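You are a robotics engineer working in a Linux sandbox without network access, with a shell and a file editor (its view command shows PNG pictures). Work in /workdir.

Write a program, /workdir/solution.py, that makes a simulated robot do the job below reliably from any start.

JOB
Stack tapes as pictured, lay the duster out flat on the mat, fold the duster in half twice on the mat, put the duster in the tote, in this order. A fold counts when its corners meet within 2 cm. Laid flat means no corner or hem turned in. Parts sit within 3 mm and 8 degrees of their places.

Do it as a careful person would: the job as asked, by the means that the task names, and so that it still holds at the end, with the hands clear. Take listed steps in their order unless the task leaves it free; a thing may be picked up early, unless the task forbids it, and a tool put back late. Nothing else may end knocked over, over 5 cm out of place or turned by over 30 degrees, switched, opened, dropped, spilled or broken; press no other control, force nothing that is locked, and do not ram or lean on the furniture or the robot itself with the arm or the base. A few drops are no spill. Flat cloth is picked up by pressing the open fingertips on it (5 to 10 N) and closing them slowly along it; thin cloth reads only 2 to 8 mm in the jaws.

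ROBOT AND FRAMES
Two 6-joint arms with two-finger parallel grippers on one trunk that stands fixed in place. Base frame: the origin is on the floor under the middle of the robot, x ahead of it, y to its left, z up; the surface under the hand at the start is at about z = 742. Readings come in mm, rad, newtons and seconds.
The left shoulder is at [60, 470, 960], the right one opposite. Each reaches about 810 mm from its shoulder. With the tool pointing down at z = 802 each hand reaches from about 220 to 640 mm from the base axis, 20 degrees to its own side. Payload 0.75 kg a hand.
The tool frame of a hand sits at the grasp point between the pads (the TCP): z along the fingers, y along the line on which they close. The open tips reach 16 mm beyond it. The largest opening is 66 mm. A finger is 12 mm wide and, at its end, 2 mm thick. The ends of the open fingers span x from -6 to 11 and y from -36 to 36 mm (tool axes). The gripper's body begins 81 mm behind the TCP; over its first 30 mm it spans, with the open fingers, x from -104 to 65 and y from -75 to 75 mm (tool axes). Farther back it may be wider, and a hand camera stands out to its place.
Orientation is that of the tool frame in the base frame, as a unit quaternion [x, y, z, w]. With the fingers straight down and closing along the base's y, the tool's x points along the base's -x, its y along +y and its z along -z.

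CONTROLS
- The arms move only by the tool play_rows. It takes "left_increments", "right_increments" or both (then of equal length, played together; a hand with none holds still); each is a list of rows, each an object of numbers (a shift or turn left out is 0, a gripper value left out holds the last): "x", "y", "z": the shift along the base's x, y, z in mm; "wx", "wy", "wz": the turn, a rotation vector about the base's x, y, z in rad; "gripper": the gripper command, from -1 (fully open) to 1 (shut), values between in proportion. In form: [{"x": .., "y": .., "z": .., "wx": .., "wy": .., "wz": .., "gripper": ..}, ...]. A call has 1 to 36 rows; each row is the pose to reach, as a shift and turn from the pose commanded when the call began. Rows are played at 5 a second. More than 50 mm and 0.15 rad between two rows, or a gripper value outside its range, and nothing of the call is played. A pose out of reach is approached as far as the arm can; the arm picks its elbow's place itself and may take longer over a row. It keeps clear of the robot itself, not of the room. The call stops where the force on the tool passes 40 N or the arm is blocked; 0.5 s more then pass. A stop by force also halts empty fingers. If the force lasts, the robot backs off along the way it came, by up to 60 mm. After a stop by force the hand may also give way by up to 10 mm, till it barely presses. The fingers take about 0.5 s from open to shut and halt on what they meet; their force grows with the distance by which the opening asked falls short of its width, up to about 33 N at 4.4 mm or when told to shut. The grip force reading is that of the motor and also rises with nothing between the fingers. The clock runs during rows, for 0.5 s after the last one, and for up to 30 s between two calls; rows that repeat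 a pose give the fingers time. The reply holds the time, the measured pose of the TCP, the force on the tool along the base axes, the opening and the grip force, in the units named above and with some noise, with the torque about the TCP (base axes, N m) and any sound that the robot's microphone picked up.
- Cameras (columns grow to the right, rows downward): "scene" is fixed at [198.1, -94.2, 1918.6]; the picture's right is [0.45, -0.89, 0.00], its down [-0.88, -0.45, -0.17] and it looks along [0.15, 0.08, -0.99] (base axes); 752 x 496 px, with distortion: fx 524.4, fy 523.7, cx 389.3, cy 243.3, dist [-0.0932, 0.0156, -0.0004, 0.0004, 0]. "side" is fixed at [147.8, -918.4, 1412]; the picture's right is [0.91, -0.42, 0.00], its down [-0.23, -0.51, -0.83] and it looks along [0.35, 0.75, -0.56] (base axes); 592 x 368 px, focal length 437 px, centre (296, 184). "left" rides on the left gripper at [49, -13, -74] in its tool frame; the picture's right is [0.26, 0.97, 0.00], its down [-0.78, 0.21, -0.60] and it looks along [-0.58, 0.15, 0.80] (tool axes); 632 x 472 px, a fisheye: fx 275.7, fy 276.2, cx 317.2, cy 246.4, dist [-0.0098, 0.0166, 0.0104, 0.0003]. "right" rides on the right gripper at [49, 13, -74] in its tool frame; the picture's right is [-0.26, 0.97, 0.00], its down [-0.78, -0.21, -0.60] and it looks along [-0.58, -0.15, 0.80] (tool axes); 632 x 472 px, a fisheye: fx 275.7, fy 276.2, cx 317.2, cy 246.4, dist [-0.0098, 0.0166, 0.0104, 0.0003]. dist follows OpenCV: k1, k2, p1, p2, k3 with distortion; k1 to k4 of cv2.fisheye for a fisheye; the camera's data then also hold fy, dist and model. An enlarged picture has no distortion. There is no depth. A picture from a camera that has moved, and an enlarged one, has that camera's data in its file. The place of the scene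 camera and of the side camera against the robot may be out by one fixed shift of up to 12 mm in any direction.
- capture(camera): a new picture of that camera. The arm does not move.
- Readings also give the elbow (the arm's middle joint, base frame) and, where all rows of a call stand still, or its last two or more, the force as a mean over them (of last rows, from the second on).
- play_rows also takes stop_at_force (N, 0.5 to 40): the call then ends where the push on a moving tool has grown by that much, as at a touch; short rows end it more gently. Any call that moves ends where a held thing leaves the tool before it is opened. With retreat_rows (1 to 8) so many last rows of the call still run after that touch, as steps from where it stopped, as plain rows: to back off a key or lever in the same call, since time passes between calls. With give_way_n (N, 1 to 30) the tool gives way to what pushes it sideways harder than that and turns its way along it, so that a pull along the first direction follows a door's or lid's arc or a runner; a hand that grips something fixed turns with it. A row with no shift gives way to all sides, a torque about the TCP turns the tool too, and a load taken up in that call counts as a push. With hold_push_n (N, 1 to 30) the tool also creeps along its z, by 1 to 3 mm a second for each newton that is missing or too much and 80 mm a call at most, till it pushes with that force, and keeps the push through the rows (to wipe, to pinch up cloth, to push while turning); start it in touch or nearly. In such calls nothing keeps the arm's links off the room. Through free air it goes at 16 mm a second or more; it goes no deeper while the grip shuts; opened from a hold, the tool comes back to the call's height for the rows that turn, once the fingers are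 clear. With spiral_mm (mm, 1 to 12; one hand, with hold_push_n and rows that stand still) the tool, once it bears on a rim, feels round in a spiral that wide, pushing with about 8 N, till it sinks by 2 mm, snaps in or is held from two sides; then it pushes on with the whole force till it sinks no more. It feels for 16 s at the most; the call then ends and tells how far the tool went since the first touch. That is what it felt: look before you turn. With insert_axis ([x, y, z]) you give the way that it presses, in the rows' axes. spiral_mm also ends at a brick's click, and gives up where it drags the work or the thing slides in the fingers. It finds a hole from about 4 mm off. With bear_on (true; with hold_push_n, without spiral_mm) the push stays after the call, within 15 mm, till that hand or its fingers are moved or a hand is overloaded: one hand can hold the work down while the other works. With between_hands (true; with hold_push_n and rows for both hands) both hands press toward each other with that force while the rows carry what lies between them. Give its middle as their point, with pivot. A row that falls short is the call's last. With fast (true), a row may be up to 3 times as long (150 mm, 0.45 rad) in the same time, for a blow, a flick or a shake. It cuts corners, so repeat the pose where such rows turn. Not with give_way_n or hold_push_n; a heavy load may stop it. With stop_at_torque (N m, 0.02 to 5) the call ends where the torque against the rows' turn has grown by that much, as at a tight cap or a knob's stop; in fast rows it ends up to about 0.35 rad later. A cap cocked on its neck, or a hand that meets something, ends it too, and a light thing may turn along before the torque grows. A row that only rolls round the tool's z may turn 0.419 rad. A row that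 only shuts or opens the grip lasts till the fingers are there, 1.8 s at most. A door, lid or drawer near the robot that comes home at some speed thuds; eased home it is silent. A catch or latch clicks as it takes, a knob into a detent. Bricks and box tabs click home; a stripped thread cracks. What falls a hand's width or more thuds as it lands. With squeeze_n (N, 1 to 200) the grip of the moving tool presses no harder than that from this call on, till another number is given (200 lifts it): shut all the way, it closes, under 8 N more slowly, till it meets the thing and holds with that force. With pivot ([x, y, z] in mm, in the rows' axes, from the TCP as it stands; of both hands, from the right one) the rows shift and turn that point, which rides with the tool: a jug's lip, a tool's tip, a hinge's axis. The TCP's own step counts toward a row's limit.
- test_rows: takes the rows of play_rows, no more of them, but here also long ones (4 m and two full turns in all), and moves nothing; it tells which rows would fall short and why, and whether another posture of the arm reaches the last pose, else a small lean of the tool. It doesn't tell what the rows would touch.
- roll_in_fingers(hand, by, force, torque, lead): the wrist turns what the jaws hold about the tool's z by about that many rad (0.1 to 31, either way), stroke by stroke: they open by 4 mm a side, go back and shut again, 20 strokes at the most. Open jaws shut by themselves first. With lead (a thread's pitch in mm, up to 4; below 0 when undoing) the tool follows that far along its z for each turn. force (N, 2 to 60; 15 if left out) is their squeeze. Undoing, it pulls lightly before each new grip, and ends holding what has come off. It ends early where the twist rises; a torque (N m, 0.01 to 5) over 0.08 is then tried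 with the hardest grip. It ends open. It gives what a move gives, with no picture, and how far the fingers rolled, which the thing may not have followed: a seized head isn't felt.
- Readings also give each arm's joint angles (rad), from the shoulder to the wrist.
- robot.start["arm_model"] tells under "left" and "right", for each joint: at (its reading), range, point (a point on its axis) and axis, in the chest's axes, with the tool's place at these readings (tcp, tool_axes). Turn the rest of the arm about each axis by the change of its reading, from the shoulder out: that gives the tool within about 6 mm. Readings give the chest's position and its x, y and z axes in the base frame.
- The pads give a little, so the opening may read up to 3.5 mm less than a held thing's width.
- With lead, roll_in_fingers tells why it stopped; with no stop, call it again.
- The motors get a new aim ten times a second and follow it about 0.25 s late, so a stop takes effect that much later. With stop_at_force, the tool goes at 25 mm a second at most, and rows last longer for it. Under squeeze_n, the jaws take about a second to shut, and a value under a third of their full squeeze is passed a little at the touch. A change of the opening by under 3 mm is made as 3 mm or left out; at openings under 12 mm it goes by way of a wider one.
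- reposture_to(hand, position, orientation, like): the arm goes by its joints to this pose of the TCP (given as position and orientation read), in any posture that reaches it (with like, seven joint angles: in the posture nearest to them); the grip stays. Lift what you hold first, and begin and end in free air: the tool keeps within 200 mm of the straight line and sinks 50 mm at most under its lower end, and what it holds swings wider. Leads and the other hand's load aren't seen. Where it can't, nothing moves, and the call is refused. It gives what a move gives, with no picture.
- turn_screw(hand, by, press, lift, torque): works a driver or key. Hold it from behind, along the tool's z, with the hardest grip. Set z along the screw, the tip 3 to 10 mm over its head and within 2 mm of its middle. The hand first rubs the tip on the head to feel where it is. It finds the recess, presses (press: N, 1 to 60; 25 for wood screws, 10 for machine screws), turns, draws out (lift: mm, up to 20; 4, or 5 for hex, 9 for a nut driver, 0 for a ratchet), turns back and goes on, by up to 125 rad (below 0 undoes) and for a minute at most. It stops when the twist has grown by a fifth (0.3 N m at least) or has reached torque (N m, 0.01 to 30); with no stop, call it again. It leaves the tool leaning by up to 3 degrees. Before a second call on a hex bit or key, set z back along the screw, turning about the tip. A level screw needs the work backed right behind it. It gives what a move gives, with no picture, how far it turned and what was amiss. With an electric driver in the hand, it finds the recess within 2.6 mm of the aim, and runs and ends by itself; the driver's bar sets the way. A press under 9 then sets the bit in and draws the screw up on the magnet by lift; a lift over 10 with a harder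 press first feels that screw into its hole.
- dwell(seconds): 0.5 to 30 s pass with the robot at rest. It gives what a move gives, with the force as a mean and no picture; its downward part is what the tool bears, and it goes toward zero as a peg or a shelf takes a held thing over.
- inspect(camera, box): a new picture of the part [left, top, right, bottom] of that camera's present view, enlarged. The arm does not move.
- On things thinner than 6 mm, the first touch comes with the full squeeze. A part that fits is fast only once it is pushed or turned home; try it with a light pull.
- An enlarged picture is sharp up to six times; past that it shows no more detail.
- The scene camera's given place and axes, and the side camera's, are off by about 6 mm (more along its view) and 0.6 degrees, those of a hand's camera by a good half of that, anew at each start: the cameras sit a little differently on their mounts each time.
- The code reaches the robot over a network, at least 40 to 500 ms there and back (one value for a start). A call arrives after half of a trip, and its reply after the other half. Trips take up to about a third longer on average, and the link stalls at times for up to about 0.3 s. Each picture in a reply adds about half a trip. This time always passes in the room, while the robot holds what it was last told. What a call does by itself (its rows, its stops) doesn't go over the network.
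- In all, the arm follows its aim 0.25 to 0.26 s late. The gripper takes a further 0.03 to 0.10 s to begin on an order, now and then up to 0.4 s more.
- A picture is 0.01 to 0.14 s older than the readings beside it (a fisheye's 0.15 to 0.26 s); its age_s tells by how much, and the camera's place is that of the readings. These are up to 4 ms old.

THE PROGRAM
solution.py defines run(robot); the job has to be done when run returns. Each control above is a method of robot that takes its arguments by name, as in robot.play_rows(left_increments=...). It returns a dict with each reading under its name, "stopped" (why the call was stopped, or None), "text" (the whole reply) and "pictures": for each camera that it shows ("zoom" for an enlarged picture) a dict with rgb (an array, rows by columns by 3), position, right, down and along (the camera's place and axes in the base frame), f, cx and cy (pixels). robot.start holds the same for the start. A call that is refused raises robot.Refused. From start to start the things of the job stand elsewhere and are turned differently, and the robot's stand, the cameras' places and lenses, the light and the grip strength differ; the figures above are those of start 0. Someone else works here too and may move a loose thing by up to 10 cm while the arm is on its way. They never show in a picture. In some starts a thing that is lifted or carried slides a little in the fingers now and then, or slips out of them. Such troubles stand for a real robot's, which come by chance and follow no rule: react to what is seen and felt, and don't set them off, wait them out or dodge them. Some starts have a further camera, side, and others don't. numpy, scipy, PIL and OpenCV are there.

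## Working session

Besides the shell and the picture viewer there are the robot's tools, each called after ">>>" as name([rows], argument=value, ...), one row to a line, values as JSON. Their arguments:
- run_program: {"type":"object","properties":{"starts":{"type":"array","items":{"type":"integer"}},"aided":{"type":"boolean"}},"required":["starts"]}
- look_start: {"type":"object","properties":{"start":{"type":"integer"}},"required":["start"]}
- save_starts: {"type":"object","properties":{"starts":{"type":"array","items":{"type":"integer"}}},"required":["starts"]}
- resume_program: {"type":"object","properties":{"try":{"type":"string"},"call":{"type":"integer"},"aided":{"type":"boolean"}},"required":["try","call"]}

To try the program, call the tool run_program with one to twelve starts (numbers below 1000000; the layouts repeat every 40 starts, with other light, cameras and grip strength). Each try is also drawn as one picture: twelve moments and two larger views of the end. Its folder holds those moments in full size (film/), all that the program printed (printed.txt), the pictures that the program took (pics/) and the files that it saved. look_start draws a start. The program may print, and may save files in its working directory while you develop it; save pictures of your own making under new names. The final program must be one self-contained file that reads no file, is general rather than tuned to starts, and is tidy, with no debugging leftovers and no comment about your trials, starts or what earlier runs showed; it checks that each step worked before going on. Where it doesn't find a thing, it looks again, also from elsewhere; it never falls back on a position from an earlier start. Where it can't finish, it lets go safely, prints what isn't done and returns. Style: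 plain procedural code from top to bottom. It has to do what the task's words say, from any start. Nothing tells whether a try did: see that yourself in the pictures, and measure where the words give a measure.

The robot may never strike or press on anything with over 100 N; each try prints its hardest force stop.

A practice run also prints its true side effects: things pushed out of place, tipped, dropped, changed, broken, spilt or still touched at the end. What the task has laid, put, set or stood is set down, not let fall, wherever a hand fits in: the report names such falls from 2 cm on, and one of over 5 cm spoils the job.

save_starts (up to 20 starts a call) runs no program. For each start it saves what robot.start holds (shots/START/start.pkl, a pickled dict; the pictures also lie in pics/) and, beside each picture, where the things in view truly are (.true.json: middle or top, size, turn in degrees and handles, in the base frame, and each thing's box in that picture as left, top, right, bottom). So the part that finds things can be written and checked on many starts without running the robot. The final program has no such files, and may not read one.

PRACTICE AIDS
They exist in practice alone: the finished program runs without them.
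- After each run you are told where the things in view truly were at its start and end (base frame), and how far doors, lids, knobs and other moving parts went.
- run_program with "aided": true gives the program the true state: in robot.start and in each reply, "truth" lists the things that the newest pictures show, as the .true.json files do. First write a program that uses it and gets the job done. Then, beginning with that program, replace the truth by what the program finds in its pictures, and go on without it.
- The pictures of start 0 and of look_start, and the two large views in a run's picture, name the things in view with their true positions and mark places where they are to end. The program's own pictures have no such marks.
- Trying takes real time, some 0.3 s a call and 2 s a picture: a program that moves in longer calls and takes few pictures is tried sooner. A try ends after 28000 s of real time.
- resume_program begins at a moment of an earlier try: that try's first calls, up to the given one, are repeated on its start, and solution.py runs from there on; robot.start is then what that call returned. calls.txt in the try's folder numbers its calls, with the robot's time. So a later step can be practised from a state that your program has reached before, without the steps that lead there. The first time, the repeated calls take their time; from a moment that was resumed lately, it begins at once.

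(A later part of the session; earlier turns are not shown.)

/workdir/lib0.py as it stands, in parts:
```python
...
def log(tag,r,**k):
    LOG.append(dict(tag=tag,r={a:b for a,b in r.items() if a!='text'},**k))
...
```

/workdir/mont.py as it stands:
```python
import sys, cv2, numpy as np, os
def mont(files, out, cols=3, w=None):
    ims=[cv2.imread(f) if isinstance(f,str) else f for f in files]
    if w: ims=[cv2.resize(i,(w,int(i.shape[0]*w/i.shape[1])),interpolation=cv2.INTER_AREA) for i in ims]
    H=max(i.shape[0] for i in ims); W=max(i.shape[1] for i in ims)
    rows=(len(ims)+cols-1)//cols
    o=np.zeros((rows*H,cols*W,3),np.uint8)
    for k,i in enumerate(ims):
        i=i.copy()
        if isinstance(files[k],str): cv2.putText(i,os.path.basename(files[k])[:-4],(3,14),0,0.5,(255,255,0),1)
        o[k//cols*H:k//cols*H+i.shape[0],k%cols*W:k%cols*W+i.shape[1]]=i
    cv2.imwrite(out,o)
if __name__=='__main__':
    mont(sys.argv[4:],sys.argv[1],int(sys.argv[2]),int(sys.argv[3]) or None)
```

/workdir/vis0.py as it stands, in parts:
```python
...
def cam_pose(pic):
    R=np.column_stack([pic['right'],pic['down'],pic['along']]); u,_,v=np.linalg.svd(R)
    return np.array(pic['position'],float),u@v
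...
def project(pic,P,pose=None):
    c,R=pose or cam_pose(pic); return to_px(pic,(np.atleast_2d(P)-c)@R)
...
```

```bash
cd /workdir; cat > an2.py <<'EOF'
from vis0 import *
import pickle,sys
np.set_printoptions(suppress=True,linewidth=200)
D=pickle.load(open('tmp/cal.pkl','rb'))
def axes(am,q):
    R=np.eye(3); t=np.zeros(3); out=[]
    for j in (0,1,3,4,5,6):
        a=R@np.array(am['axis'][j]); a/=np.linalg.norm(a); p=R@np.array(am['point'][j])+t
        out.append((p+[0,0,960],a))
        Q=Rot.from_rotvec(a*(q[j]-am['at'][j])).as_matrix(); R=Q@R; t=Q@(t-p)+p
    return out,R@np.array(am['tcp'])+t+[0,0,960]
def grav(ax,tcp):
    # rough gravity moment about each joint
    P=[a[0] for a in ax]; masses=[(1,.8,(P[1]+P[2])/2),(2,.9,(P[2]+P[4])/2),(5,.9,P[4]+(tcp-P[4])*.45)]
    return np.array([sum(np.cross(c-p,[0,0,-9.81e-3*m])@a for k,m,c in masses if k>=j) for j,(p,a) in enumerate(ax)])
def true_pose(d,dq,cam):
    c=d['c']+d['R']@cam[:3]; R=d['R']@Rot.from_rotvec(cam[3:]).as_matrix(); p=d['p']
    for (o,a),e in list(zip(d['ax'],dq))[::-1]:
        Q=Rot.from_rotvec(a*e).as_matrix(); c=Q@(c-o)+o; R=Q@R; p=Q@(p-o)+o
    return c,R,p
if __name__=='__main__':
  for (st,h),ds in D.items():
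    am=pickle.load(open(f'shots/{st}/start.pkl','rb'))['arm_model'][h]
    for d in ds:
        d['ax'],tcp=axes(am,d['q']); d['g']=grav(d['ax'],tcp); d['fk']=tcp-d['p']
    print(st,h,'fk err',np.abs([d['fk'] for d in ds]).max(0).round(1))
    for mode in (0,1):
        def f(x,each=False):
            o=[]
            for d in ds:
                dq=x[:6].copy()
                if mode: dq[[1,2,4]]+=x[12:15]*d['g'][[1,2,4]]
                c,R,p=true_pose(d,dq,x[6:12]); i=d['info']; k=i['inl']
                r=((project(d['pic'],i['P'][k],(c,R))-i['pts'][k])*i['n2'][k]).sum(1); o.append(r)
            if each: return o
            return np.r_[np.concatenate(o),x[6:9]/3*.5,x[9:12]/.006*.5,x[:6]/.05*.5,x[12:]/.02*.5]
        r=least_squares(f,np.zeros(15),x_scale=[.002]*6+[1]*3+[.002]*6)
        x=r.x
        print('  mode',mode,'dq',np.degrees(x[:6]).round(2),'cam',x[6:9].round(1),np.degrees(x[9:12]).round(2),'c',np.degrees(x[12:]).round(2),'rms',np.array([np.sqrt((o**2).mean()) for o in f(x,True)]).round(1))
EOF
python3 an2.py
```

```text
0 left fk err [0.5 0.5 0.9]
  mode 0 dq [-0.66 -0.14 -0.38  1.17  2.09  2.75] cam [ 0.4 -1.5  4. ] [ 0.14 -0.53  0.04] c [0. 0. 0.] rms [0.5 0.4 0.6 0.6 0.4 0.5 0.3 0.6 0.3 0.6 0.9 0.7 0.3 1.  0.3 0.7]
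  mode 1 dq [-0.65 -0.03  0.1   1.18  2.09  2.63] cam [ 0.5 -1.9  4.2] [ 0.11 -0.45 -0.05] c [-0.01 -0.14  0.41] rms [0.5 0.4 0.6 0.5 0.5 0.5 0.4 0.5 0.4 0.7 1.  0.7 0.3 0.9 0.3 0.6]
0 right fk err [0.8 0.5 0.8]
  mode 0 dq [ 0.54 -0.48 -0.53 -0.03 -0.51 -0.19] cam [-0.7 -5.2  1.7] [-1.23 -0.11 -0.64] c [0. 0. 0.] rms [1.2 1.4 0.7 0.5 1.2 1.1 0.5 1.5 0.6 0.7 1.9 1.6 1.1 0.7 0.9 0.9]
  mode 1 dq [ 0.65 -4.87  2.49 -0.19 -1.19 -0.38] cam [-0.1 -6.2 14.1] [-0.1  -0.35 -0.38] c [ 0.22 -0.23  7.73] rms [1.1 1.1 0.8 0.8 0.8 0.8 0.6 1.  0.6 0.7 1.9 1.4 1.  0.7 1.  0.9]
1 left fk err [0.6 0.6 0.9]
  mode 0 dq [ 0.32 -0.2  -0.15  0.26 -1.48  2.18] cam [-5.7 -1.7 -1.3] [-0.89 -0.84  1.27] c [0. 0. 0.] rms [1.  0.5 0.6 0.8 0.8 1.6 0.9 1.2 1.3 0.9 1.  0.7 1.1 1.2 1.2 2.1]
  mode 1 dq [ 0.29  0.52 -0.97  0.29 -1.44  2.02] cam [-5.9 -0.  -4.2] [-1.01 -0.77  1.18] c [-0.03  0.14 -0.98] rms [1.1 0.5 0.6 0.7 0.7 1.3 0.7 1.2 1.4 0.9 1.1 0.8 1.  1.3 0.9 1.9]
1 right fk err [0.6 0.6 1. ]
  mode 0 dq [-0.51 -0.11 -0.16  2.06 -0.56 -0.6 ] cam [-0.2 -2.8 -8.2] [-0.25 -0.01 -0.03] c [0. 0. 0.] rms [0.6 0.3 0.3 0.4 0.3 0.4 0.5 0.3 0.5 0.6 0.2 0.3 0.9 0.4 0.5 0.5]
  mode 1 dq [-0.49 -0.25 -0.17  2.02 -0.68 -0.59] cam [-0.3 -2.8 -7.8] [-0.19  0.    0.02] c [0.   0.05 0.27] rms [0.6 0.2 0.3 0.5 0.3 0.4 0.5 0.3 0.5 0.5 0.2 0.3 0.9 0.5 0.5 0.5]
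3 left fk err [0.5 0.4 0.8]
  mode 0 dq [ 0.09 -0.71  0.71  2.02 -2.01 -1.85] cam [ 0.3 -1.2 -2.9] [-0.73  1.13 -1.33] c [0. 0. 0.] rms [1.  0.4 0.5 0.4 1.3 0.9 2.3 0.6 0.7 1.1 1.1 1.  0.9 0.8 1.9 1.2]
  mode 1 dq [ 0.08 -1.58  0.72  1.97 -2.25 -1.92] cam [ 0.1 -0.7 -1. ] [-0.46  1.16 -1.44] c [ 0.05  0.13 -0.23] rms [0.9 0.5 0.5 0.5 1.3 0.9 2.4 0.6 0.7 0.8 1.  1.1 0.9 0.7 1.9 1.1]
3 right fk err [0.7 0.9 0.9]
  mode 0 dq [ 0.1   0.03 -0.02  0.18 -1.4  -4.35] cam [ 4.6 -2.7 -6.3] [-0.09  0.08 -0.56] c [0. 0. 0.] rms [0.5 1.2 0.6 0.5 0.3 0.5 0.3 0.9 0.4 0.6 0.6 0.4 0.3 0.5 0.6 0.6]
  mode 1 dq [ 0.1   0.08  0.66  0.19 -1.3  -4.11] cam [ 4.4 -2.6 -7. ] [-0.13  0.23 -0.77] c [ 0.01 -0.23  0.12] rms [0.5 1.2 0.6 0.5 0.3 0.5 0.3 0.9 0.3 0.6 0.6 0.4 0.3 0.4 0.5 0.6]
17 left fk err [0.6 0.6 1.3]
  mode 0 dq [-0.68 -0.26  0.08  2.18  0.23 -1.36] cam [ 1.4 -3.6 -5.3] [-0.1   0.05 -0.02] c [0. 0. 0.] rms [0.4 0.1 0.2 0.3 0.5 0.3 0.4 0.4 0.3 0.3 0.3 0.2 0.3 0.1 0.7 0.4]
  mode 1 dq [-0.68 -0.36  0.07  2.17  0.18 -1.38] cam [ 1.4 -3.5 -5.1] [-0.07  0.06 -0.04] c [0.   0.02 0.01] rms [0.3 0.1 0.2 0.3 0.5 0.3 0.4 0.4 0.2 0.3 0.2 0.2 0.3 0.1 0.7 0.4]
17 right fk err [0.6 0.5 0.9]
  mode 0 dq [ 0.67 -1.49  2.4   0.45 -4.1  -3.06] cam [-5.8  1.4 -3.6] [-0.45 -0.33  0.2 ] c [0. 0. 0.] rms [2.8 1.9 1.3 1.8 1.3 0.6 0.6 1.7 0.7 1.1 1.5 1.3 1.1 1.7 1.1 0.5]
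  mode 1 dq [ 0.62  0.97  1.31  0.53 -3.2  -3.25] cam [ -5.3   4.5 -11.5] [-0.91 -0.45  0.29] c [-0.06 -0.24 -1.39] rms [2.5 1.6 0.9 1.9 0.8 0.9 0.5 1.9 0.6 1.2 1.5 1.6 0.8 1.5 1.2 0.4]
```

```bash
cd /workdir; cat > an3.py <<'EOF'
from an2 import *
def tp(d,x,mode):
    dq=x[:6].copy(); cam=x[6:12]; e=x[12:]
    q=d['q'][[0,1,3,4,5,6]]; qc=q-np.array([.8,.7,1,0,1.3,0])
    if mode=='gain': dq+=e[:6]*qc
    if mode=='gain2': dq+=e[:6]*qc+e[6:12]*qc**2
    if mode=='fric': dq+=e[:6]*d['sg']
    if mode=='gsign': dq+=e[:6]*np.tanh(d['g']/0.02)+e[6:12]*d['g']
    c,R,p=true_pose(d,dq,cam)
    P=[a[0] for a in d['ax']]
    u=lambda v:v/np.linalg.norm(v)
    if mode=='len': c=c+200*(e[0]*u(P[2]-P[1])+e[1]*u(P[4]-P[2])+e[2]*d['ax'][1][1]+e[3:6])
    if mode=='base':
        Q=Rot.from_rotvec(e[:3]).as_matrix(); c=Q@(c-P[1])+P[1]+200*e[3:6]; R=Q@R
    if mode=='tcp':
        Q=Rot.from_rotvec(e[:3]).as_matrix(); c=Q@(c-d['p'])+d['p']+200*e[3:6]; R=Q@R
    if mode=='shift': c=c+200*e[:3]
    return c,R
for (st,h),ds in D.items():
    am=pickle.load(open(f'shots/{st}/start.pkl','rb'))['arm_model'][h]
    prev=np.array(am['at'])
    for d in ds:
        d['ax'],tcp=axes(am,d['q']); d['g']=grav(d['ax'],tcp); d['sg']=np.sign(d['q']-prev)[[0,1,3,4,5,6]]; prev=d['q']
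        k=np.flatnonzero(d['info']['inl'])[::4]; i=d['info']; d['P'],d['pts'],d['n2']=i['P'][k],i['pts'][k],i['n2'][k]
    print(st,h)
    for mode in ('none','shift','gain','fric','gsign','len','base'):
        def f(x,each=False):
            o=[((project(d['pic'],d['P'],tp(d,x,mode))-d['pts'])*d['n2']).sum(1) for d in ds]
            if each: return np.concatenate(o)
            return np.r_[np.concatenate(o),x[6:9]/3*.3,x[9:12]/.006*.3,x[:6]/.05*.3,x[12:]/.03*.3]
        x=least_squares(f,np.zeros(24),x_scale=[.002]*6+[1]*3+[.002]*15,max_nfev=6).x
        if mode in('none','shift','gain','len','base') or st==17: print('  %6s rms %.2f'%(mode,np.sqrt((f(x,True)**2).mean())),'dq',np.degrees(x[:6]).round(1),'cam',x[6:9].round(1),np.degrees(x[9:12]).round(1),'e',(200*x[12:18]).round(1))
EOF
python3 an3.py
```

```text
0 left
    none rms 0.60 dq [-0.6 -0.2 -0.1  1.1  1.9  1.2] cam [-0.7 -0.8  3.7] [ 0.2  0.3 -1.2] e [0. 0. 0. 0. 0. 0.]
   shift rms 0.51 dq [-0.5 -0.3  0.2  1.2  1.7  1.2] cam [-0.9 -0.3  3. ] [ 0.1  0.4 -1.2] e [2.2 0.2 0.8 0.  0.  0. ]
    gain rms 0.51 dq [-0.6  0.2 -0.2  1.1  1.7  1.3] cam [-0.8  0.7  0.7] [-0.   0.3 -1.2] e [-1.1 -0.1  0.6  2.5  1.5  0.3]
     len rms 0.49 dq [-0.4 -0.2  0.2  1.3  1.7  1.2] cam [-1.3  0.1  2.9] [ 0.1  0.4 -1.2] e [-0.2 -0.2  1.4  1.8 -0.1  0.8]
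    base rms 0.45 dq [-0.3 -0.1  0.2  1.   1.7  1.2] cam [-1.3  0.3  3. ] [ 0.1  0.4 -1.2] e [-1.1  0.6  0.9  2.7  0.6  0.9]
0 right
    none rms 1.10 dq [ 0.5 -0.5 -0.5 -0.  -0.5 -0.3] cam [-0.5 -5.3  1.8] [-1.2 -0.2 -0.6] e [0. 0. 0. 0. 0. 0.]
   shift rms 0.44 dq [ 0.2 -0.2 -0.6 -0.3 -1.3 -0.3] cam [-1.8  0.1  1.5] [-0.5 -0.1 -0.5] e [-7.3  0.1 -0.4  0.   0.   0. ]
    gain rms 0.78 dq [ 0.6 -1.2  0.5  0.1 -1.1 -0.5] cam [ 0.7 -2.4  5.5] [-0.5 -0.5 -0.6] e [ 3.3  2.7  0.1 -2.2 -0.3  0.2]
     len rms 0.44 dq [ 0.2 -0.1 -0.6 -0.3 -1.3 -0.3] cam [-2.1 -0.1  1.5] [-0.5 -0.1 -0.5] e [ 0.5  0.1  0.7 -7.3 -0.1 -0.5]
    base rms 0.28 dq [ 0.1 -0.6 -0.4 -0.3 -1.5 -0.3] cam [-1.2  1.4 -0.3] [-0.5 -0.3 -0.6] e [-0.7  2.3  0.3 -6.2  0.6 -0. ]
1 left
    none rms 1.06 dq [ 0.3 -0.2 -0.1  0.3 -1.5  1.4] cam [-6.4 -1.7 -1.2] [-0.9 -0.4  0.7] e [0. 0. 0. 0. 0. 0.]
   shift rms 0.44 dq [ 0.1  0.  -0.7  0.  -1.5  0.4] cam [-5.5 -0.1 -0. ] [-0.5  0.2 -0.3] e [-6.3  0.1 -1.2  0.   0.   0. ]
    gain rms 0.80 dq [ 0.3 -0.6  0.3  0.2 -1.7  0.9] cam [-6.7 -1.2  0.4] [-0.7 -0.   0.2] e [ 2.1 -0.3 -1.1 -1.3 -0.4  0.3]
     len rms 0.42 dq [ 0.1 -0.  -0.7 -0.  -1.6  0.4] cam [-4.9  0.1 -0. ] [-0.5  0.1 -0.3] e [-0.9  0.1 -1.3 -6.1  0.1 -1.1]
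    base rms 0.37 dq [ 0.1 -0.4 -0.6 -0.  -1.6  0.4] cam [-5.8  0.2 -0.3] [-0.5  0.2 -0.3] e [ 0.7  1.4 -0.2 -5.9 -0.1 -0.6]
1 right
    none rms 0.47 dq [-0.5 -0.1 -0.2  2.1 -0.6 -0.6] cam [-0.2 -2.8 -8.3] [-0.2 -0.  -0. ] e [0. 0. 0. 0. 0. 0.]
   shift rms 0.26 dq [-0.5 -0.  -0.3  1.9 -0.9 -0.3] cam [-1.5 -0.1 -7.2] [ 0.   0.2 -0.1] e [-4.6 -1.1 -0.6  0.   0.   0. ]
    gain rms 0.35 dq [-0.5 -0.5  0.4  2.1 -0.7 -0.6] cam [-0.2 -2.2 -6.8] [-0.2  0.  -0. ] e [ 1.6 -0.1 -0.6 -0.9 -0.1  0.1]
     len rms 0.24 dq [-0.5  0.  -0.3  1.9 -0.7 -0.3] cam [-1.6 -0.6 -7.3] [-0.1  0.2 -0.1] e [ 0.   0.7 -0.5 -4.7 -1.  -0.2]
    base rms 0.26 dq [-0.4 -0.  -0.3  1.9 -0.9 -0.4] cam [-1.3 -0.1 -7.1] [ 0.   0.2 -0.1] e [ 0.1  0.1 -0.5 -4.5 -1.4 -0.4]
3 left
    none rms 1.09 dq [ 0.2 -0.6  0.3  1.9 -1.6  0. ] cam [ 2.2 -2.  -2.7] [-0.8  0.  -0.1] e [0. 0. 0. 0. 0. 0.]
   shift rms 0.70 dq [ 0.  -0.3 -0.3  1.6 -1.6  0.1] cam [ 2.6 -1.1 -1.7] [-0.5 -0.1 -0.2] e [-4.7  0.9 -0.7  0.   0.   0. ]
    gain rms 0.70 dq [-0.  -0.8  0.1  1.9 -1.2 -0. ] cam [ 0.9 -2.5  0.2] [-0.5  0.   0. ] e [ 2.9  1.8  0.2 -2.1 -0.3  0.2]
     len rms 0.69 dq [-0.  -0.3 -0.3  1.6 -1.6  0. ] cam [ 2.9 -1.1 -1.4] [-0.4 -0.1 -0.2] e [ 0.4 -0.4 -0.7 -4.6  1.  -0.7]
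    base rms 0.60 dq [-0.  -0.6 -0.4  1.5 -1.6  0. ] cam [ 1.8 -0.2 -2.6] [-0.4 -0.1 -0.1] e [ 0.3  1.9  0.1 -4.   1.2 -0.3]
3 right
    none rms 0.95 dq [ 0.5  0.1 -0.4 -0.2 -0.8 -2.1] cam [ 0.5 -3.2 -4.4] [-0.1  1.2 -1.7] e [0. 0. 0. 0. 0. 0.]
   shift rms 0.92 dq [ 0.5  0.  -0.5 -0.3 -0.8 -2.1] cam [ 0.3 -3.  -4.3] [-0.1  1.2 -1.7] e [-0.9  0.1 -0.6  0.   0.   0. ]
    gain rms 0.81 dq [ 0.5 -0.1 -0.4 -0.2 -0.7 -2.1] cam [ 1.  -3.1 -3.3] [-0.1  1.2 -1.7] e [ 1.4  0.5 -0.3 -0.7 -0.9 -0.4]
     len rms 0.92 dq [ 0.5  0.  -0.4 -0.3 -0.8 -2.1] cam [ 0.2 -3.  -4.4] [-0.1  1.2 -1.7] e [ 0.1  0.3  0.3 -0.9  0.  -0.6]
    base rms 0.94 dq [ 0.3 -0.1 -0.5 -0.3 -0.8 -2.1] cam [ 0.2 -2.8 -4.4] [-0.1  1.2 -1.7] e [-0.9 -0.   1.  -0.8  0.1 -0.5]
17 left
    none rms 0.34 dq [-0.7 -0.3  0.1  2.2  0.2 -1.3] cam [ 1.4 -3.4 -5.5] [-0.1  0.   0. ] e [0. 0. 0. 0. 0. 0.]
   shift rms 0.27 dq [-0.8 -0.1 -0.1  2.1  0.1 -1.2] cam [ 1.4 -2.9 -5.1] [ 0.  -0.1  0.1] e [-1.8  0.4  0.3  0.   0.   0. ]
    gain rms 0.27 dq [-0.7 -0.2  0.   2.2  0.3 -1.1] cam [ 1.2 -3.3 -5.4] [-0.  -0.1  0.2] e [ 0.8  0.4  0.2 -0.   0.3  0.2]
    fric rms 0.31 dq [-0.7 -0.2  0.1  2.2  0.1 -1.3] cam [ 1.4 -3.1 -5.7] [-0.1  0.   0. ] e [ 0.1 -0.  -0.   0.   0.   0.2]
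   gsign rms 0.30 dq [-0.7 -0.3  0.1  2.2  0.4 -1.1] cam [ 1.6 -4.4 -3.4] [-0.1 -0.1  0.2] e [ 0.  -1.1  0.4  0.3  0.  -0. ]
     len rms 0.25 dq [-0.7 -0.1 -0.2  2.2  0.3 -1. ] cam [ 1.5 -2.9 -5.4] [-0.  -0.2  0.3] e [ 1.1  0.5  0.6 -2.5  0.5 -0.8]
    base rms 0.25 dq [-0.5 -0.3 -0.1  2.1  0.2 -1.2] cam [ 1.1 -2.8 -5.5] [ 0.  -0.   0.2] e [ 0.   0.8  0.7 -0.8  0.7 -0.3]
17 right
    none rms 1.54 dq [ 0.6 -0.4 -0.7  0.3 -1.7 -1.3] cam [-6.6 -3.1 -2. ] [-0.6  0.7 -1.1] e [0. 0. 0. 0. 0. 0.]
   shift rms 1.38 dq [ 0.6 -0.4 -1.   0.2 -1.5 -1.3] cam [-6.5 -2.3 -0.6] [-0.5  0.6 -1. ] e [-2.5 -0.5 -1.1  0.   0.   0. ]
    gain rms 1.11 dq [ 0.5 -0.4 -0.8  0.3 -1.4 -1.3] cam [-5.8 -2.1 -0.7] [-0.6  0.7 -1.1] e [ 3.7  0.5 -0.5 -1.1  0.2  0.6]
    fric rms 1.39 dq [ 0.5 -0.4 -0.6  0.4 -1.5 -1.4] cam [-5.5 -2.8 -1.2] [-0.7  0.7 -1.1] e [ 0.4  0.  -0.  -0.1 -0.1  0.5]
   gsign rms 1.40 dq [ 0.5  0.3  0.1  0.5 -1.3 -1.4] cam [-6.2 -3.3 -3.4] [-0.9  0.6 -1.1] e [-0.   0.9  0.4  0.2  0.5  0. ]
     len rms 1.38 dq [ 0.6 -0.4 -1.   0.2 -1.5 -1.3] cam [-6.5 -2.3 -0.6] [-0.5  0.6 -1. ] e [-0.5  0.2  0.3 -2.3 -0.5 -1.1]
    base rms 1.24 dq [ 0.3 -0.5 -1.   0.  -1.5 -1.2] cam [-6.3 -2.1 -0.9] [-0.5  0.5 -1.1] e [ 0.6  1.8  1.  -1.8 -0.6 -0.8]
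```

```bash
cd /workdir; cat > an4.py <<'EOF'
from vis0 import *
from mont import mont
import pickle
ims=[]
for st,fl,fr in ((1,'035_left','057_right'),):
    L=pickle.load(open(f'runs/003_start{st}/log.pkl','rb'))
    for h,idx in (('left',13),('right',3)):
        e=[e for e in L if e['tag']=='pic cal' and e['cam']==h][idx]; pic=e['r']['pictures'][h]; rd=e['read']
        p=np.array(rd[h+'_position']); Rt=Rot.from_quat(rd[h+'_orientation']).as_matrix()
        c,R=cam_pose(pic); print(Rt.T@(c-p), (Rt.T@R).T.round(3))
        for sy in (-1,1):
            P=np.array([[x,sy*y,z] for x in(-6,6) for y in (33,35) for z in (16,0)])
            uv=project(pic,P@Rt.T+p); o=(uv.mean(0)-50).astype(int)
            im=(255*(pic['rgb'][o[1]:o[1]+100,o[0]:o[0]+100,::-1]/255)**.5).astype(np.uint8); im=cv2.resize(im,None,fx=4,fy=4,interpolation=cv2.INTER_CUBIC)
            for q,pp in zip(uv,P): cv2.circle(im,tuple(((q-o+.5)*4).astype(int)),2,(0,0,255) if pp[0]>0 else (0,255,0),-1)
            ims.append(im)
mont(ims,'tmp/m.png',4)
EOF
python3 an4.py
```

```text
[ 49.32610758 -12.1224331  -74.4296428 ] [[ 0.253  0.968  0.   ]
 [-0.776  0.203 -0.598]
 [-0.578  0.151  0.802]]
[ 48.89032063  12.34697209 -74.17323526] [[-0.256  0.967  0.001]
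 [-0.775 -0.204 -0.598]
 [-0.578 -0.153  0.801]]
```

View /workdir/tmp/m.png

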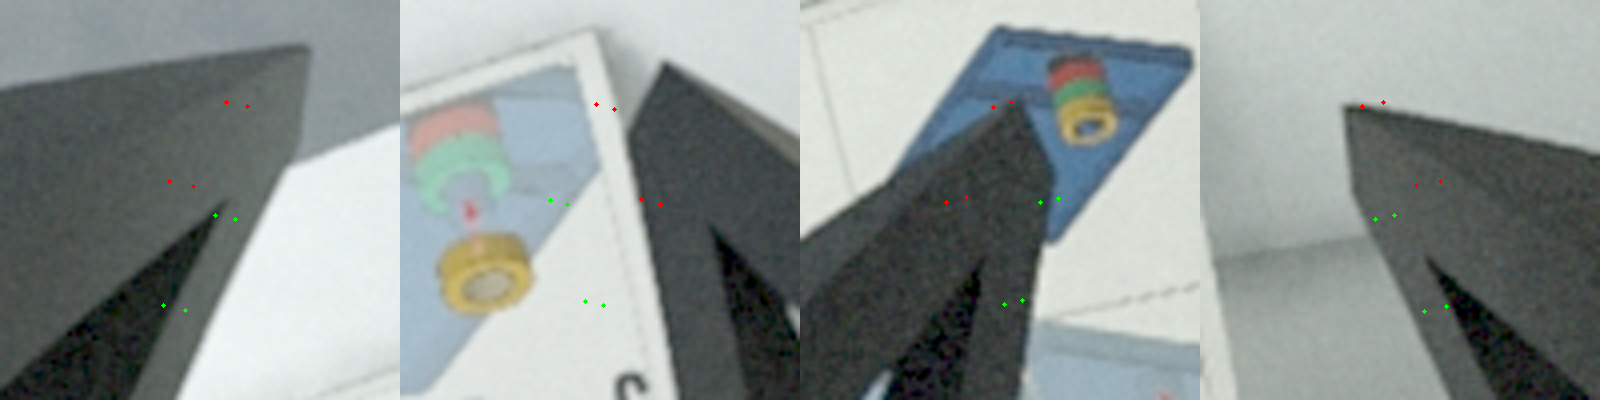

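```bash
cd /workdir; cat > an5.py <<'EOF'
from vis0 import *
from mont import mont
import pickle
np.set_printoptions(suppress=True,linewidth=200)
data=[]
def model(k,w=33.):
    P=[];T=[];N=[]
    for sy in(-1,1):
        a=np.array([k[0],sy*w,16]); b=np.array([k[1],sy*w,16]); c=np.array([k[0]+k[5],sy*(w+k[6]),16])
        tb=np.array([-k[2],0,-1]); tc=np.array([k[3],sy*k[4],-1])
        for s in np.linspace(.2,.8,8): P.append(a+(b-a)*s); T.append(b-a); N.append([0,-sy,0])
        for s in np.linspace(3,28,14): P.append(b+tb*s); T.append(tb); N.append([0,-sy,0])
        for s in np.linspace(3,25,14): P.append(c+tc*s); T.append(tc); N.append([1,0,0])
    return np.array(P),np.array(T),np.array(N,float)
for st in (0,1,3,17):
    L=pickle.load(open(f'runs/003_start{st}/log.pkl','rb'))
    for h in('left','right'):
        es=[e for e in L if e['tag']=='pic cal' and e['cam']==h]
        g=np.percentile([e['r']['pictures'][h]['rgb'].mean(2) for e in es],85,axis=0)
        cs=[];Rs=[]
        for e in es:
            pic=e['r']['pictures'][h]; rd=e['read']; p=np.array(rd[h+'_position']); Rt=Rot.from_quat(rd[h+'_orientation']).as_matrix(); c,R=cam_pose(pic)
            cs.append(Rt.T@(c-p)); Rs.append(Rt.T@R)
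        data.append(dict(g=g,c=np.mean(cs,0),R=Rot.from_matrix(Rs).mean().as_matrix(),pic=pic,h=h,st=st))
        print(st,h,data[-1]['c'].round(1),np.std(cs,0).round(2),pic['f'],pic['cx'],pic['cy'],pic['rgb'].shape)
k=np.array([6,-6,.15,.15,.55,0,2.])
xs=np.zeros((8,3))
for i,d in enumerate(data):   # coarse search
    P,T,N=model(k); best=None
    for x in np.mgrid[-10:10.1:1,-10:10.1:1,-10:10.1:2].reshape(3,-1).T:
        ps=(d['c']+d['R']@x,d['R']); a=project(d['pic'],P+1.2*N,ps); b=project(d['pic'],P-1.2*N,ps)
        s=(map_coordinates(d['g'],a.T[::-1],order=1)-map_coordinates(d['g'],b.T[::-1],order=1)).mean()
        if best is None or s>best[0]: best=(s,x)
    xs[i]=best[1]
for w in (12,8,4,3):
    obs=[]
    P,T,N=model(k)
    for d,x in zip(data,xs):
        ps=(d['c']+d['R']@x,d['R']); uv=project(d['pic'],P,ps); t=project(d['pic'],P+.1*T,ps)-uv; t/=np.linalg.norm(t,axis=1,keepdims=True)
        n=np.column_stack([t[:,1],-t[:,0]]); s=np.arange(-w,w+.01,.25); q=uv[:,None]+s[None,:,None]*n[:,None]
        v=map_coordinates(cv2.GaussianBlur(d['g'],(0,0),.7),[q[...,1],q[...,0]],order=1); j=abs(v[:,4:]-v[:,:-4]).argmax(1)
        obs.append((uv+s[2:-2][j][:,None]*n,n))
    def f(z):
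        P=model(z[:7])[0]
        return np.concatenate([((project(d['pic'],P,(d['c']+d['R']@x,d['R']))-o[0])*o[1]).sum(1) for d,x,o in zip(data,z[7:].reshape(8,3),obs)]+[z[7:]/3*.3,[(z[0]+z[1])*5,z[5],z[6]-2]])
    r=least_squares(f,np.r_[k,xs.ravel()],loss='soft_l1',f_scale=.5); k=r.x[:7]; xs=r.x[7:].reshape(8,3)
    print(k.round(3),np.sqrt((r.fun[:576]**2).mean()))
print(xs.round(1))
ims=[]
for d,x in list(zip(data,xs))[2:4]:
    im=cv2.cvtColor(cv2.resize(d['g'].astype(np.uint8)[130:330,130:530],None,fx=2,fy=2),8)
    for q in project(d['pic'],model(k)[0],(d['c']+d['R']@x,d['R'])): cv2.circle(im,tuple(((q-130+.5)*2).astype(int)),1,(0,0,255),-1)
    ims.append(im)
mont(ims,'tmp/m.png',2)
EOF
python3 an5.py
```

```text
0 left [ 48.7 -13.4 -74.2] [0.29 0.21 0.14] 275.7 317.2 246.4 (472, 632, 3)
0 right [ 48.7  12.4 -73.8] [0.22 0.17 0.1 ] 275.7 317.2 246.4 (472, 632, 3)
1 left [ 49.1 -12.7 -74.4] [0.21 0.32 0.22] 275.7 317.2 246.4 (472, 632, 3)
1 right [ 49.1  12.8 -73.8] [0.16 0.25 0.22] 275.7 317.2 246.4 (472, 632, 3)
3 left [ 49.  -12.7 -74.2] [0.22 0.19 0.16] 275.7 317.2 246.4 (472, 632, 3)
3 right [ 49.1  12.8 -73.9] [0.17 0.2  0.21] 275.7 317.2 246.4 (472, 632, 3)
17 left [ 48.3 -12.4 -74.1] [0.27 0.29 0.25] 275.7 317.2 246.4 (472, 632, 3)
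17 right [ 48.6  13.3 -73.8] [0.23 0.17 0.25] 275.7 317.2 246.4 (472, 632, 3)
[ 5.087 -5.084  0.179  0.22   0.385  0.027  0.724] 0.7201235946668536
[ 4.944 -4.94   0.184  0.211  0.404  0.064  1.151] 0.6844772445529295
[ 4.911 -4.907  0.184  0.211  0.402  0.077  1.329] 0.6829020844931966
[ 4.933 -4.93   0.184  0.21   0.403  0.073  1.244] 0.6803056974611645
[[-2.3  1.8  5.6]
 [-1.3  6.3  2.3]
 [-6.   5.2  3. ]
 [ 0.3  2.5 -3.9]
 [ 0.5  4.5  1.6]
 [ 3.7  1.7 -2.9]
 [-0.  -0.8 -2.4]
 [-6.   5.8  2.5]]
```

View /workdir/tmp/m.png

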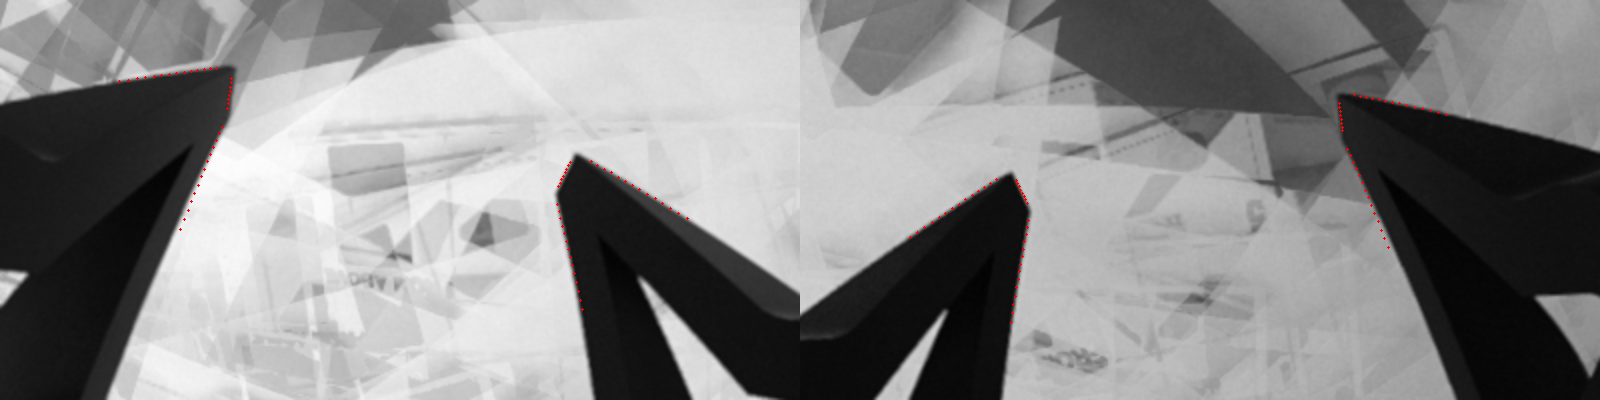

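```bash
cd /workdir; cat > an6.py <<'EOF'
from vis0 import *
import pickle
np.set_printoptions(suppress=True,linewidth=200)
SH={'left':np.array([60,470,960.]),'right':np.array([60,-470,960.])}
def ik(h,p,R):
    w=p-199.7*R[:,2]-SH[h]; d=np.linalg.norm(w); a=np.arctan2(w[1],w[0])
    L1,L2=305.9,300.
    up=np.arccos(w[2]/d)-np.arccos((L1*L1+d*d-L2*L2)/(2*L1*d)); fo=np.arccos(w[2]/d)+np.arccos((L2*L2+d*d-L1*L1)/(2*L2*d))
    F=Rot.from_euler('ZY',[a,fo]).as_matrix()
    e=Rot.from_matrix(F.T@R).as_euler('ZYZ')
    return np.array([a,up,fo-up,*e])
if __name__=='__main__':
  for st in (0,1,3,17):
    L=pickle.load(open(f'runs/003_start{st}/log.pkl','rb'))
    for h in('left','right'):
        es=[e for e in L if e['tag']=='pic cal' and e['cam']==h]
        qr=np.array([ik(h,np.array(e['read'][h+'_position']),Rot.from_quat(e['read'][h+'_orientation']).as_matrix()) for e in es])
        qc=np.array([ik(h,*e['cmd'][h]) for e in es])
        err=np.degrees(qr-qc)[1:]; sg=np.sign(np.diff(qc,axis=0)); big=abs(np.diff(qc,axis=0))>.05
        print(st,h,' | '.join('%5.2f(%.2f) %5.2f(%.2f)'%(err[(sg[:,j]>0)&big[:,j],j].mean(),err[(sg[:,j]>0)&big[:,j],j].std(),err[(sg[:,j]<0)&big[:,j],j].mean(),err[(sg[:,j]<0)&big[:,j],j].std()) for j in range(6)))
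EOF
python3 an6.py 2>/dev/null
```

```text
0 left  0.17(0.16)  0.20(0.16) | -0.49(0.47)  1.22(0.26) |  0.14(0.49)  1.13(0.91) | -0.56(0.41) -0.63(0.14) | -0.55(0.59) -0.11(0.77) |  0.31(0.19)  0.32(0.18)
0 right -0.23(0.18) -0.29(0.17) | -0.73(0.37)  0.25(0.43) | -0.06(0.67)  1.06(0.61) |   nan(nan)   nan(nan) |  0.18(0.38)  0.71(0.79) | -0.60(0.27) -0.67(0.26)
1 left  0.23(0.15)  0.27(0.20) | -0.25(0.29)  1.19(0.31) |  0.05(0.26)  1.30(0.65) | -0.77(0.31) -0.45(0.35) | -0.33(0.65) -0.05(0.49) |  0.29(0.12)  0.59(0.39)
1 right -0.25(0.13) -0.38(0.22) | -0.13(0.81)  0.95(0.48) | -0.75(0.52) -0.57(1.29) |  1.07(0.23)  0.67(0.07) |  1.25(0.84) -0.09(0.79) | -0.69(0.05) -0.25(0.26)
3 left  0.12(0.16)  0.25(0.28) | -0.44(0.22)  1.11(0.33) | -0.07(0.52)  1.61(0.55) | -0.06(0.27) -0.29(0.21) | -0.74(0.25) -0.00(0.60) |  0.44(0.41)  0.43(0.30)
3 right -0.26(0.13) -0.42(0.08) | -0.58(0.27)  1.46(0.51) | -0.76(0.99)  0.83(0.44) |  1.17(0.30)  1.21(0.32) |  0.46(0.85)  0.43(1.05) | -0.92(0.33) -0.56(0.42)
17 left  0.03(0.18)  0.22(0.28) | -0.12(0.33)  0.96(0.59) | -0.10(0.14)  0.91(0.58) |  0.05(0.14)  0.01(0.08) | -0.50(0.44) -0.06(0.42) |  0.32(0.43)  0.36(0.16)
17 right -0.37(0.24) -0.54(0.16) | -0.39(0.48)  1.81(0.59) | -1.13(0.74)  0.18(0.99) |  1.41(0.36)  1.09(0.53) |  1.40(0.83)  0.75(0.62) | -0.94(0.48) -0.47(0.30)
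```

```bash
cd /workdir; python3 - <<'EOF'
s=open('an5.py').read()
s=s.replace("tb=np.array([-k[2],0,-1])","tb=np.array([-k[2],sy*k[7],-1])").replace("k=np.array([6,-6,.15,.15,.55,0,2.])","k=np.array([10,0,.18,.2,.4,0,2.,0])")
s=s.replace("z[:7]","z[:8]").replace("z[7:]","z[8:]").replace("r.x[:7]","r.x[:8]").replace("r.x[7:]","r.x[8:]")
s=s.replace("[z[8:]/3*.3,[(z[0]+z[1])*5,z[5],z[6]-2]]","[(z[8:]-X0)/1.5*.7,[z[5],z[6]-2]]")
s=s.replace("xs=np.zeros((8,3))","xs=np.zeros((8,3)); X0=np.array([[-1.3,.3,3],[-1.2,1.4,-.3],[-5.8,.2,-.3],[-1.3,-.1,-7.1],[1.8,-.2,-2.6],[2,-2.8,-5],[1.1,-2.8,-5.5],[-6.3,0,-.9]]).ravel()")
open('an5.py','w').write(s)
EOF
python3 an5.py | tail -13
```

```text
17 right [ 48.6  13.3 -73.8] [0.23 0.17 0.25] 275.7 317.2 246.4 (472, 632, 3)
[9.724 0.039 0.332 0.198 0.443 0.021 2.103 0.084] 0.30721276337801046
[9.776 0.016 0.356 0.199 0.444 0.004 1.967 0.097] 0.30973592697426866
[9.777 0.032 0.355 0.198 0.445 0.002 1.909 0.097] 0.31129529239894105
[9.801 0.021 0.356 0.197 0.448 0.002 1.88  0.097] 0.30652736879053943
[[-1.3 -2.1  2.4]
 [-2.3  2.5 -0.9]
 [-5.1  1.4 -0.4]
 [-0.7 -1.4 -7.2]
 [ 1.5  0.7 -1.6]
 [ 2.7 -2.2 -6.1]
 [ 1.  -4.7 -5.6]
 [-7.2  1.9 -0.6]]
```

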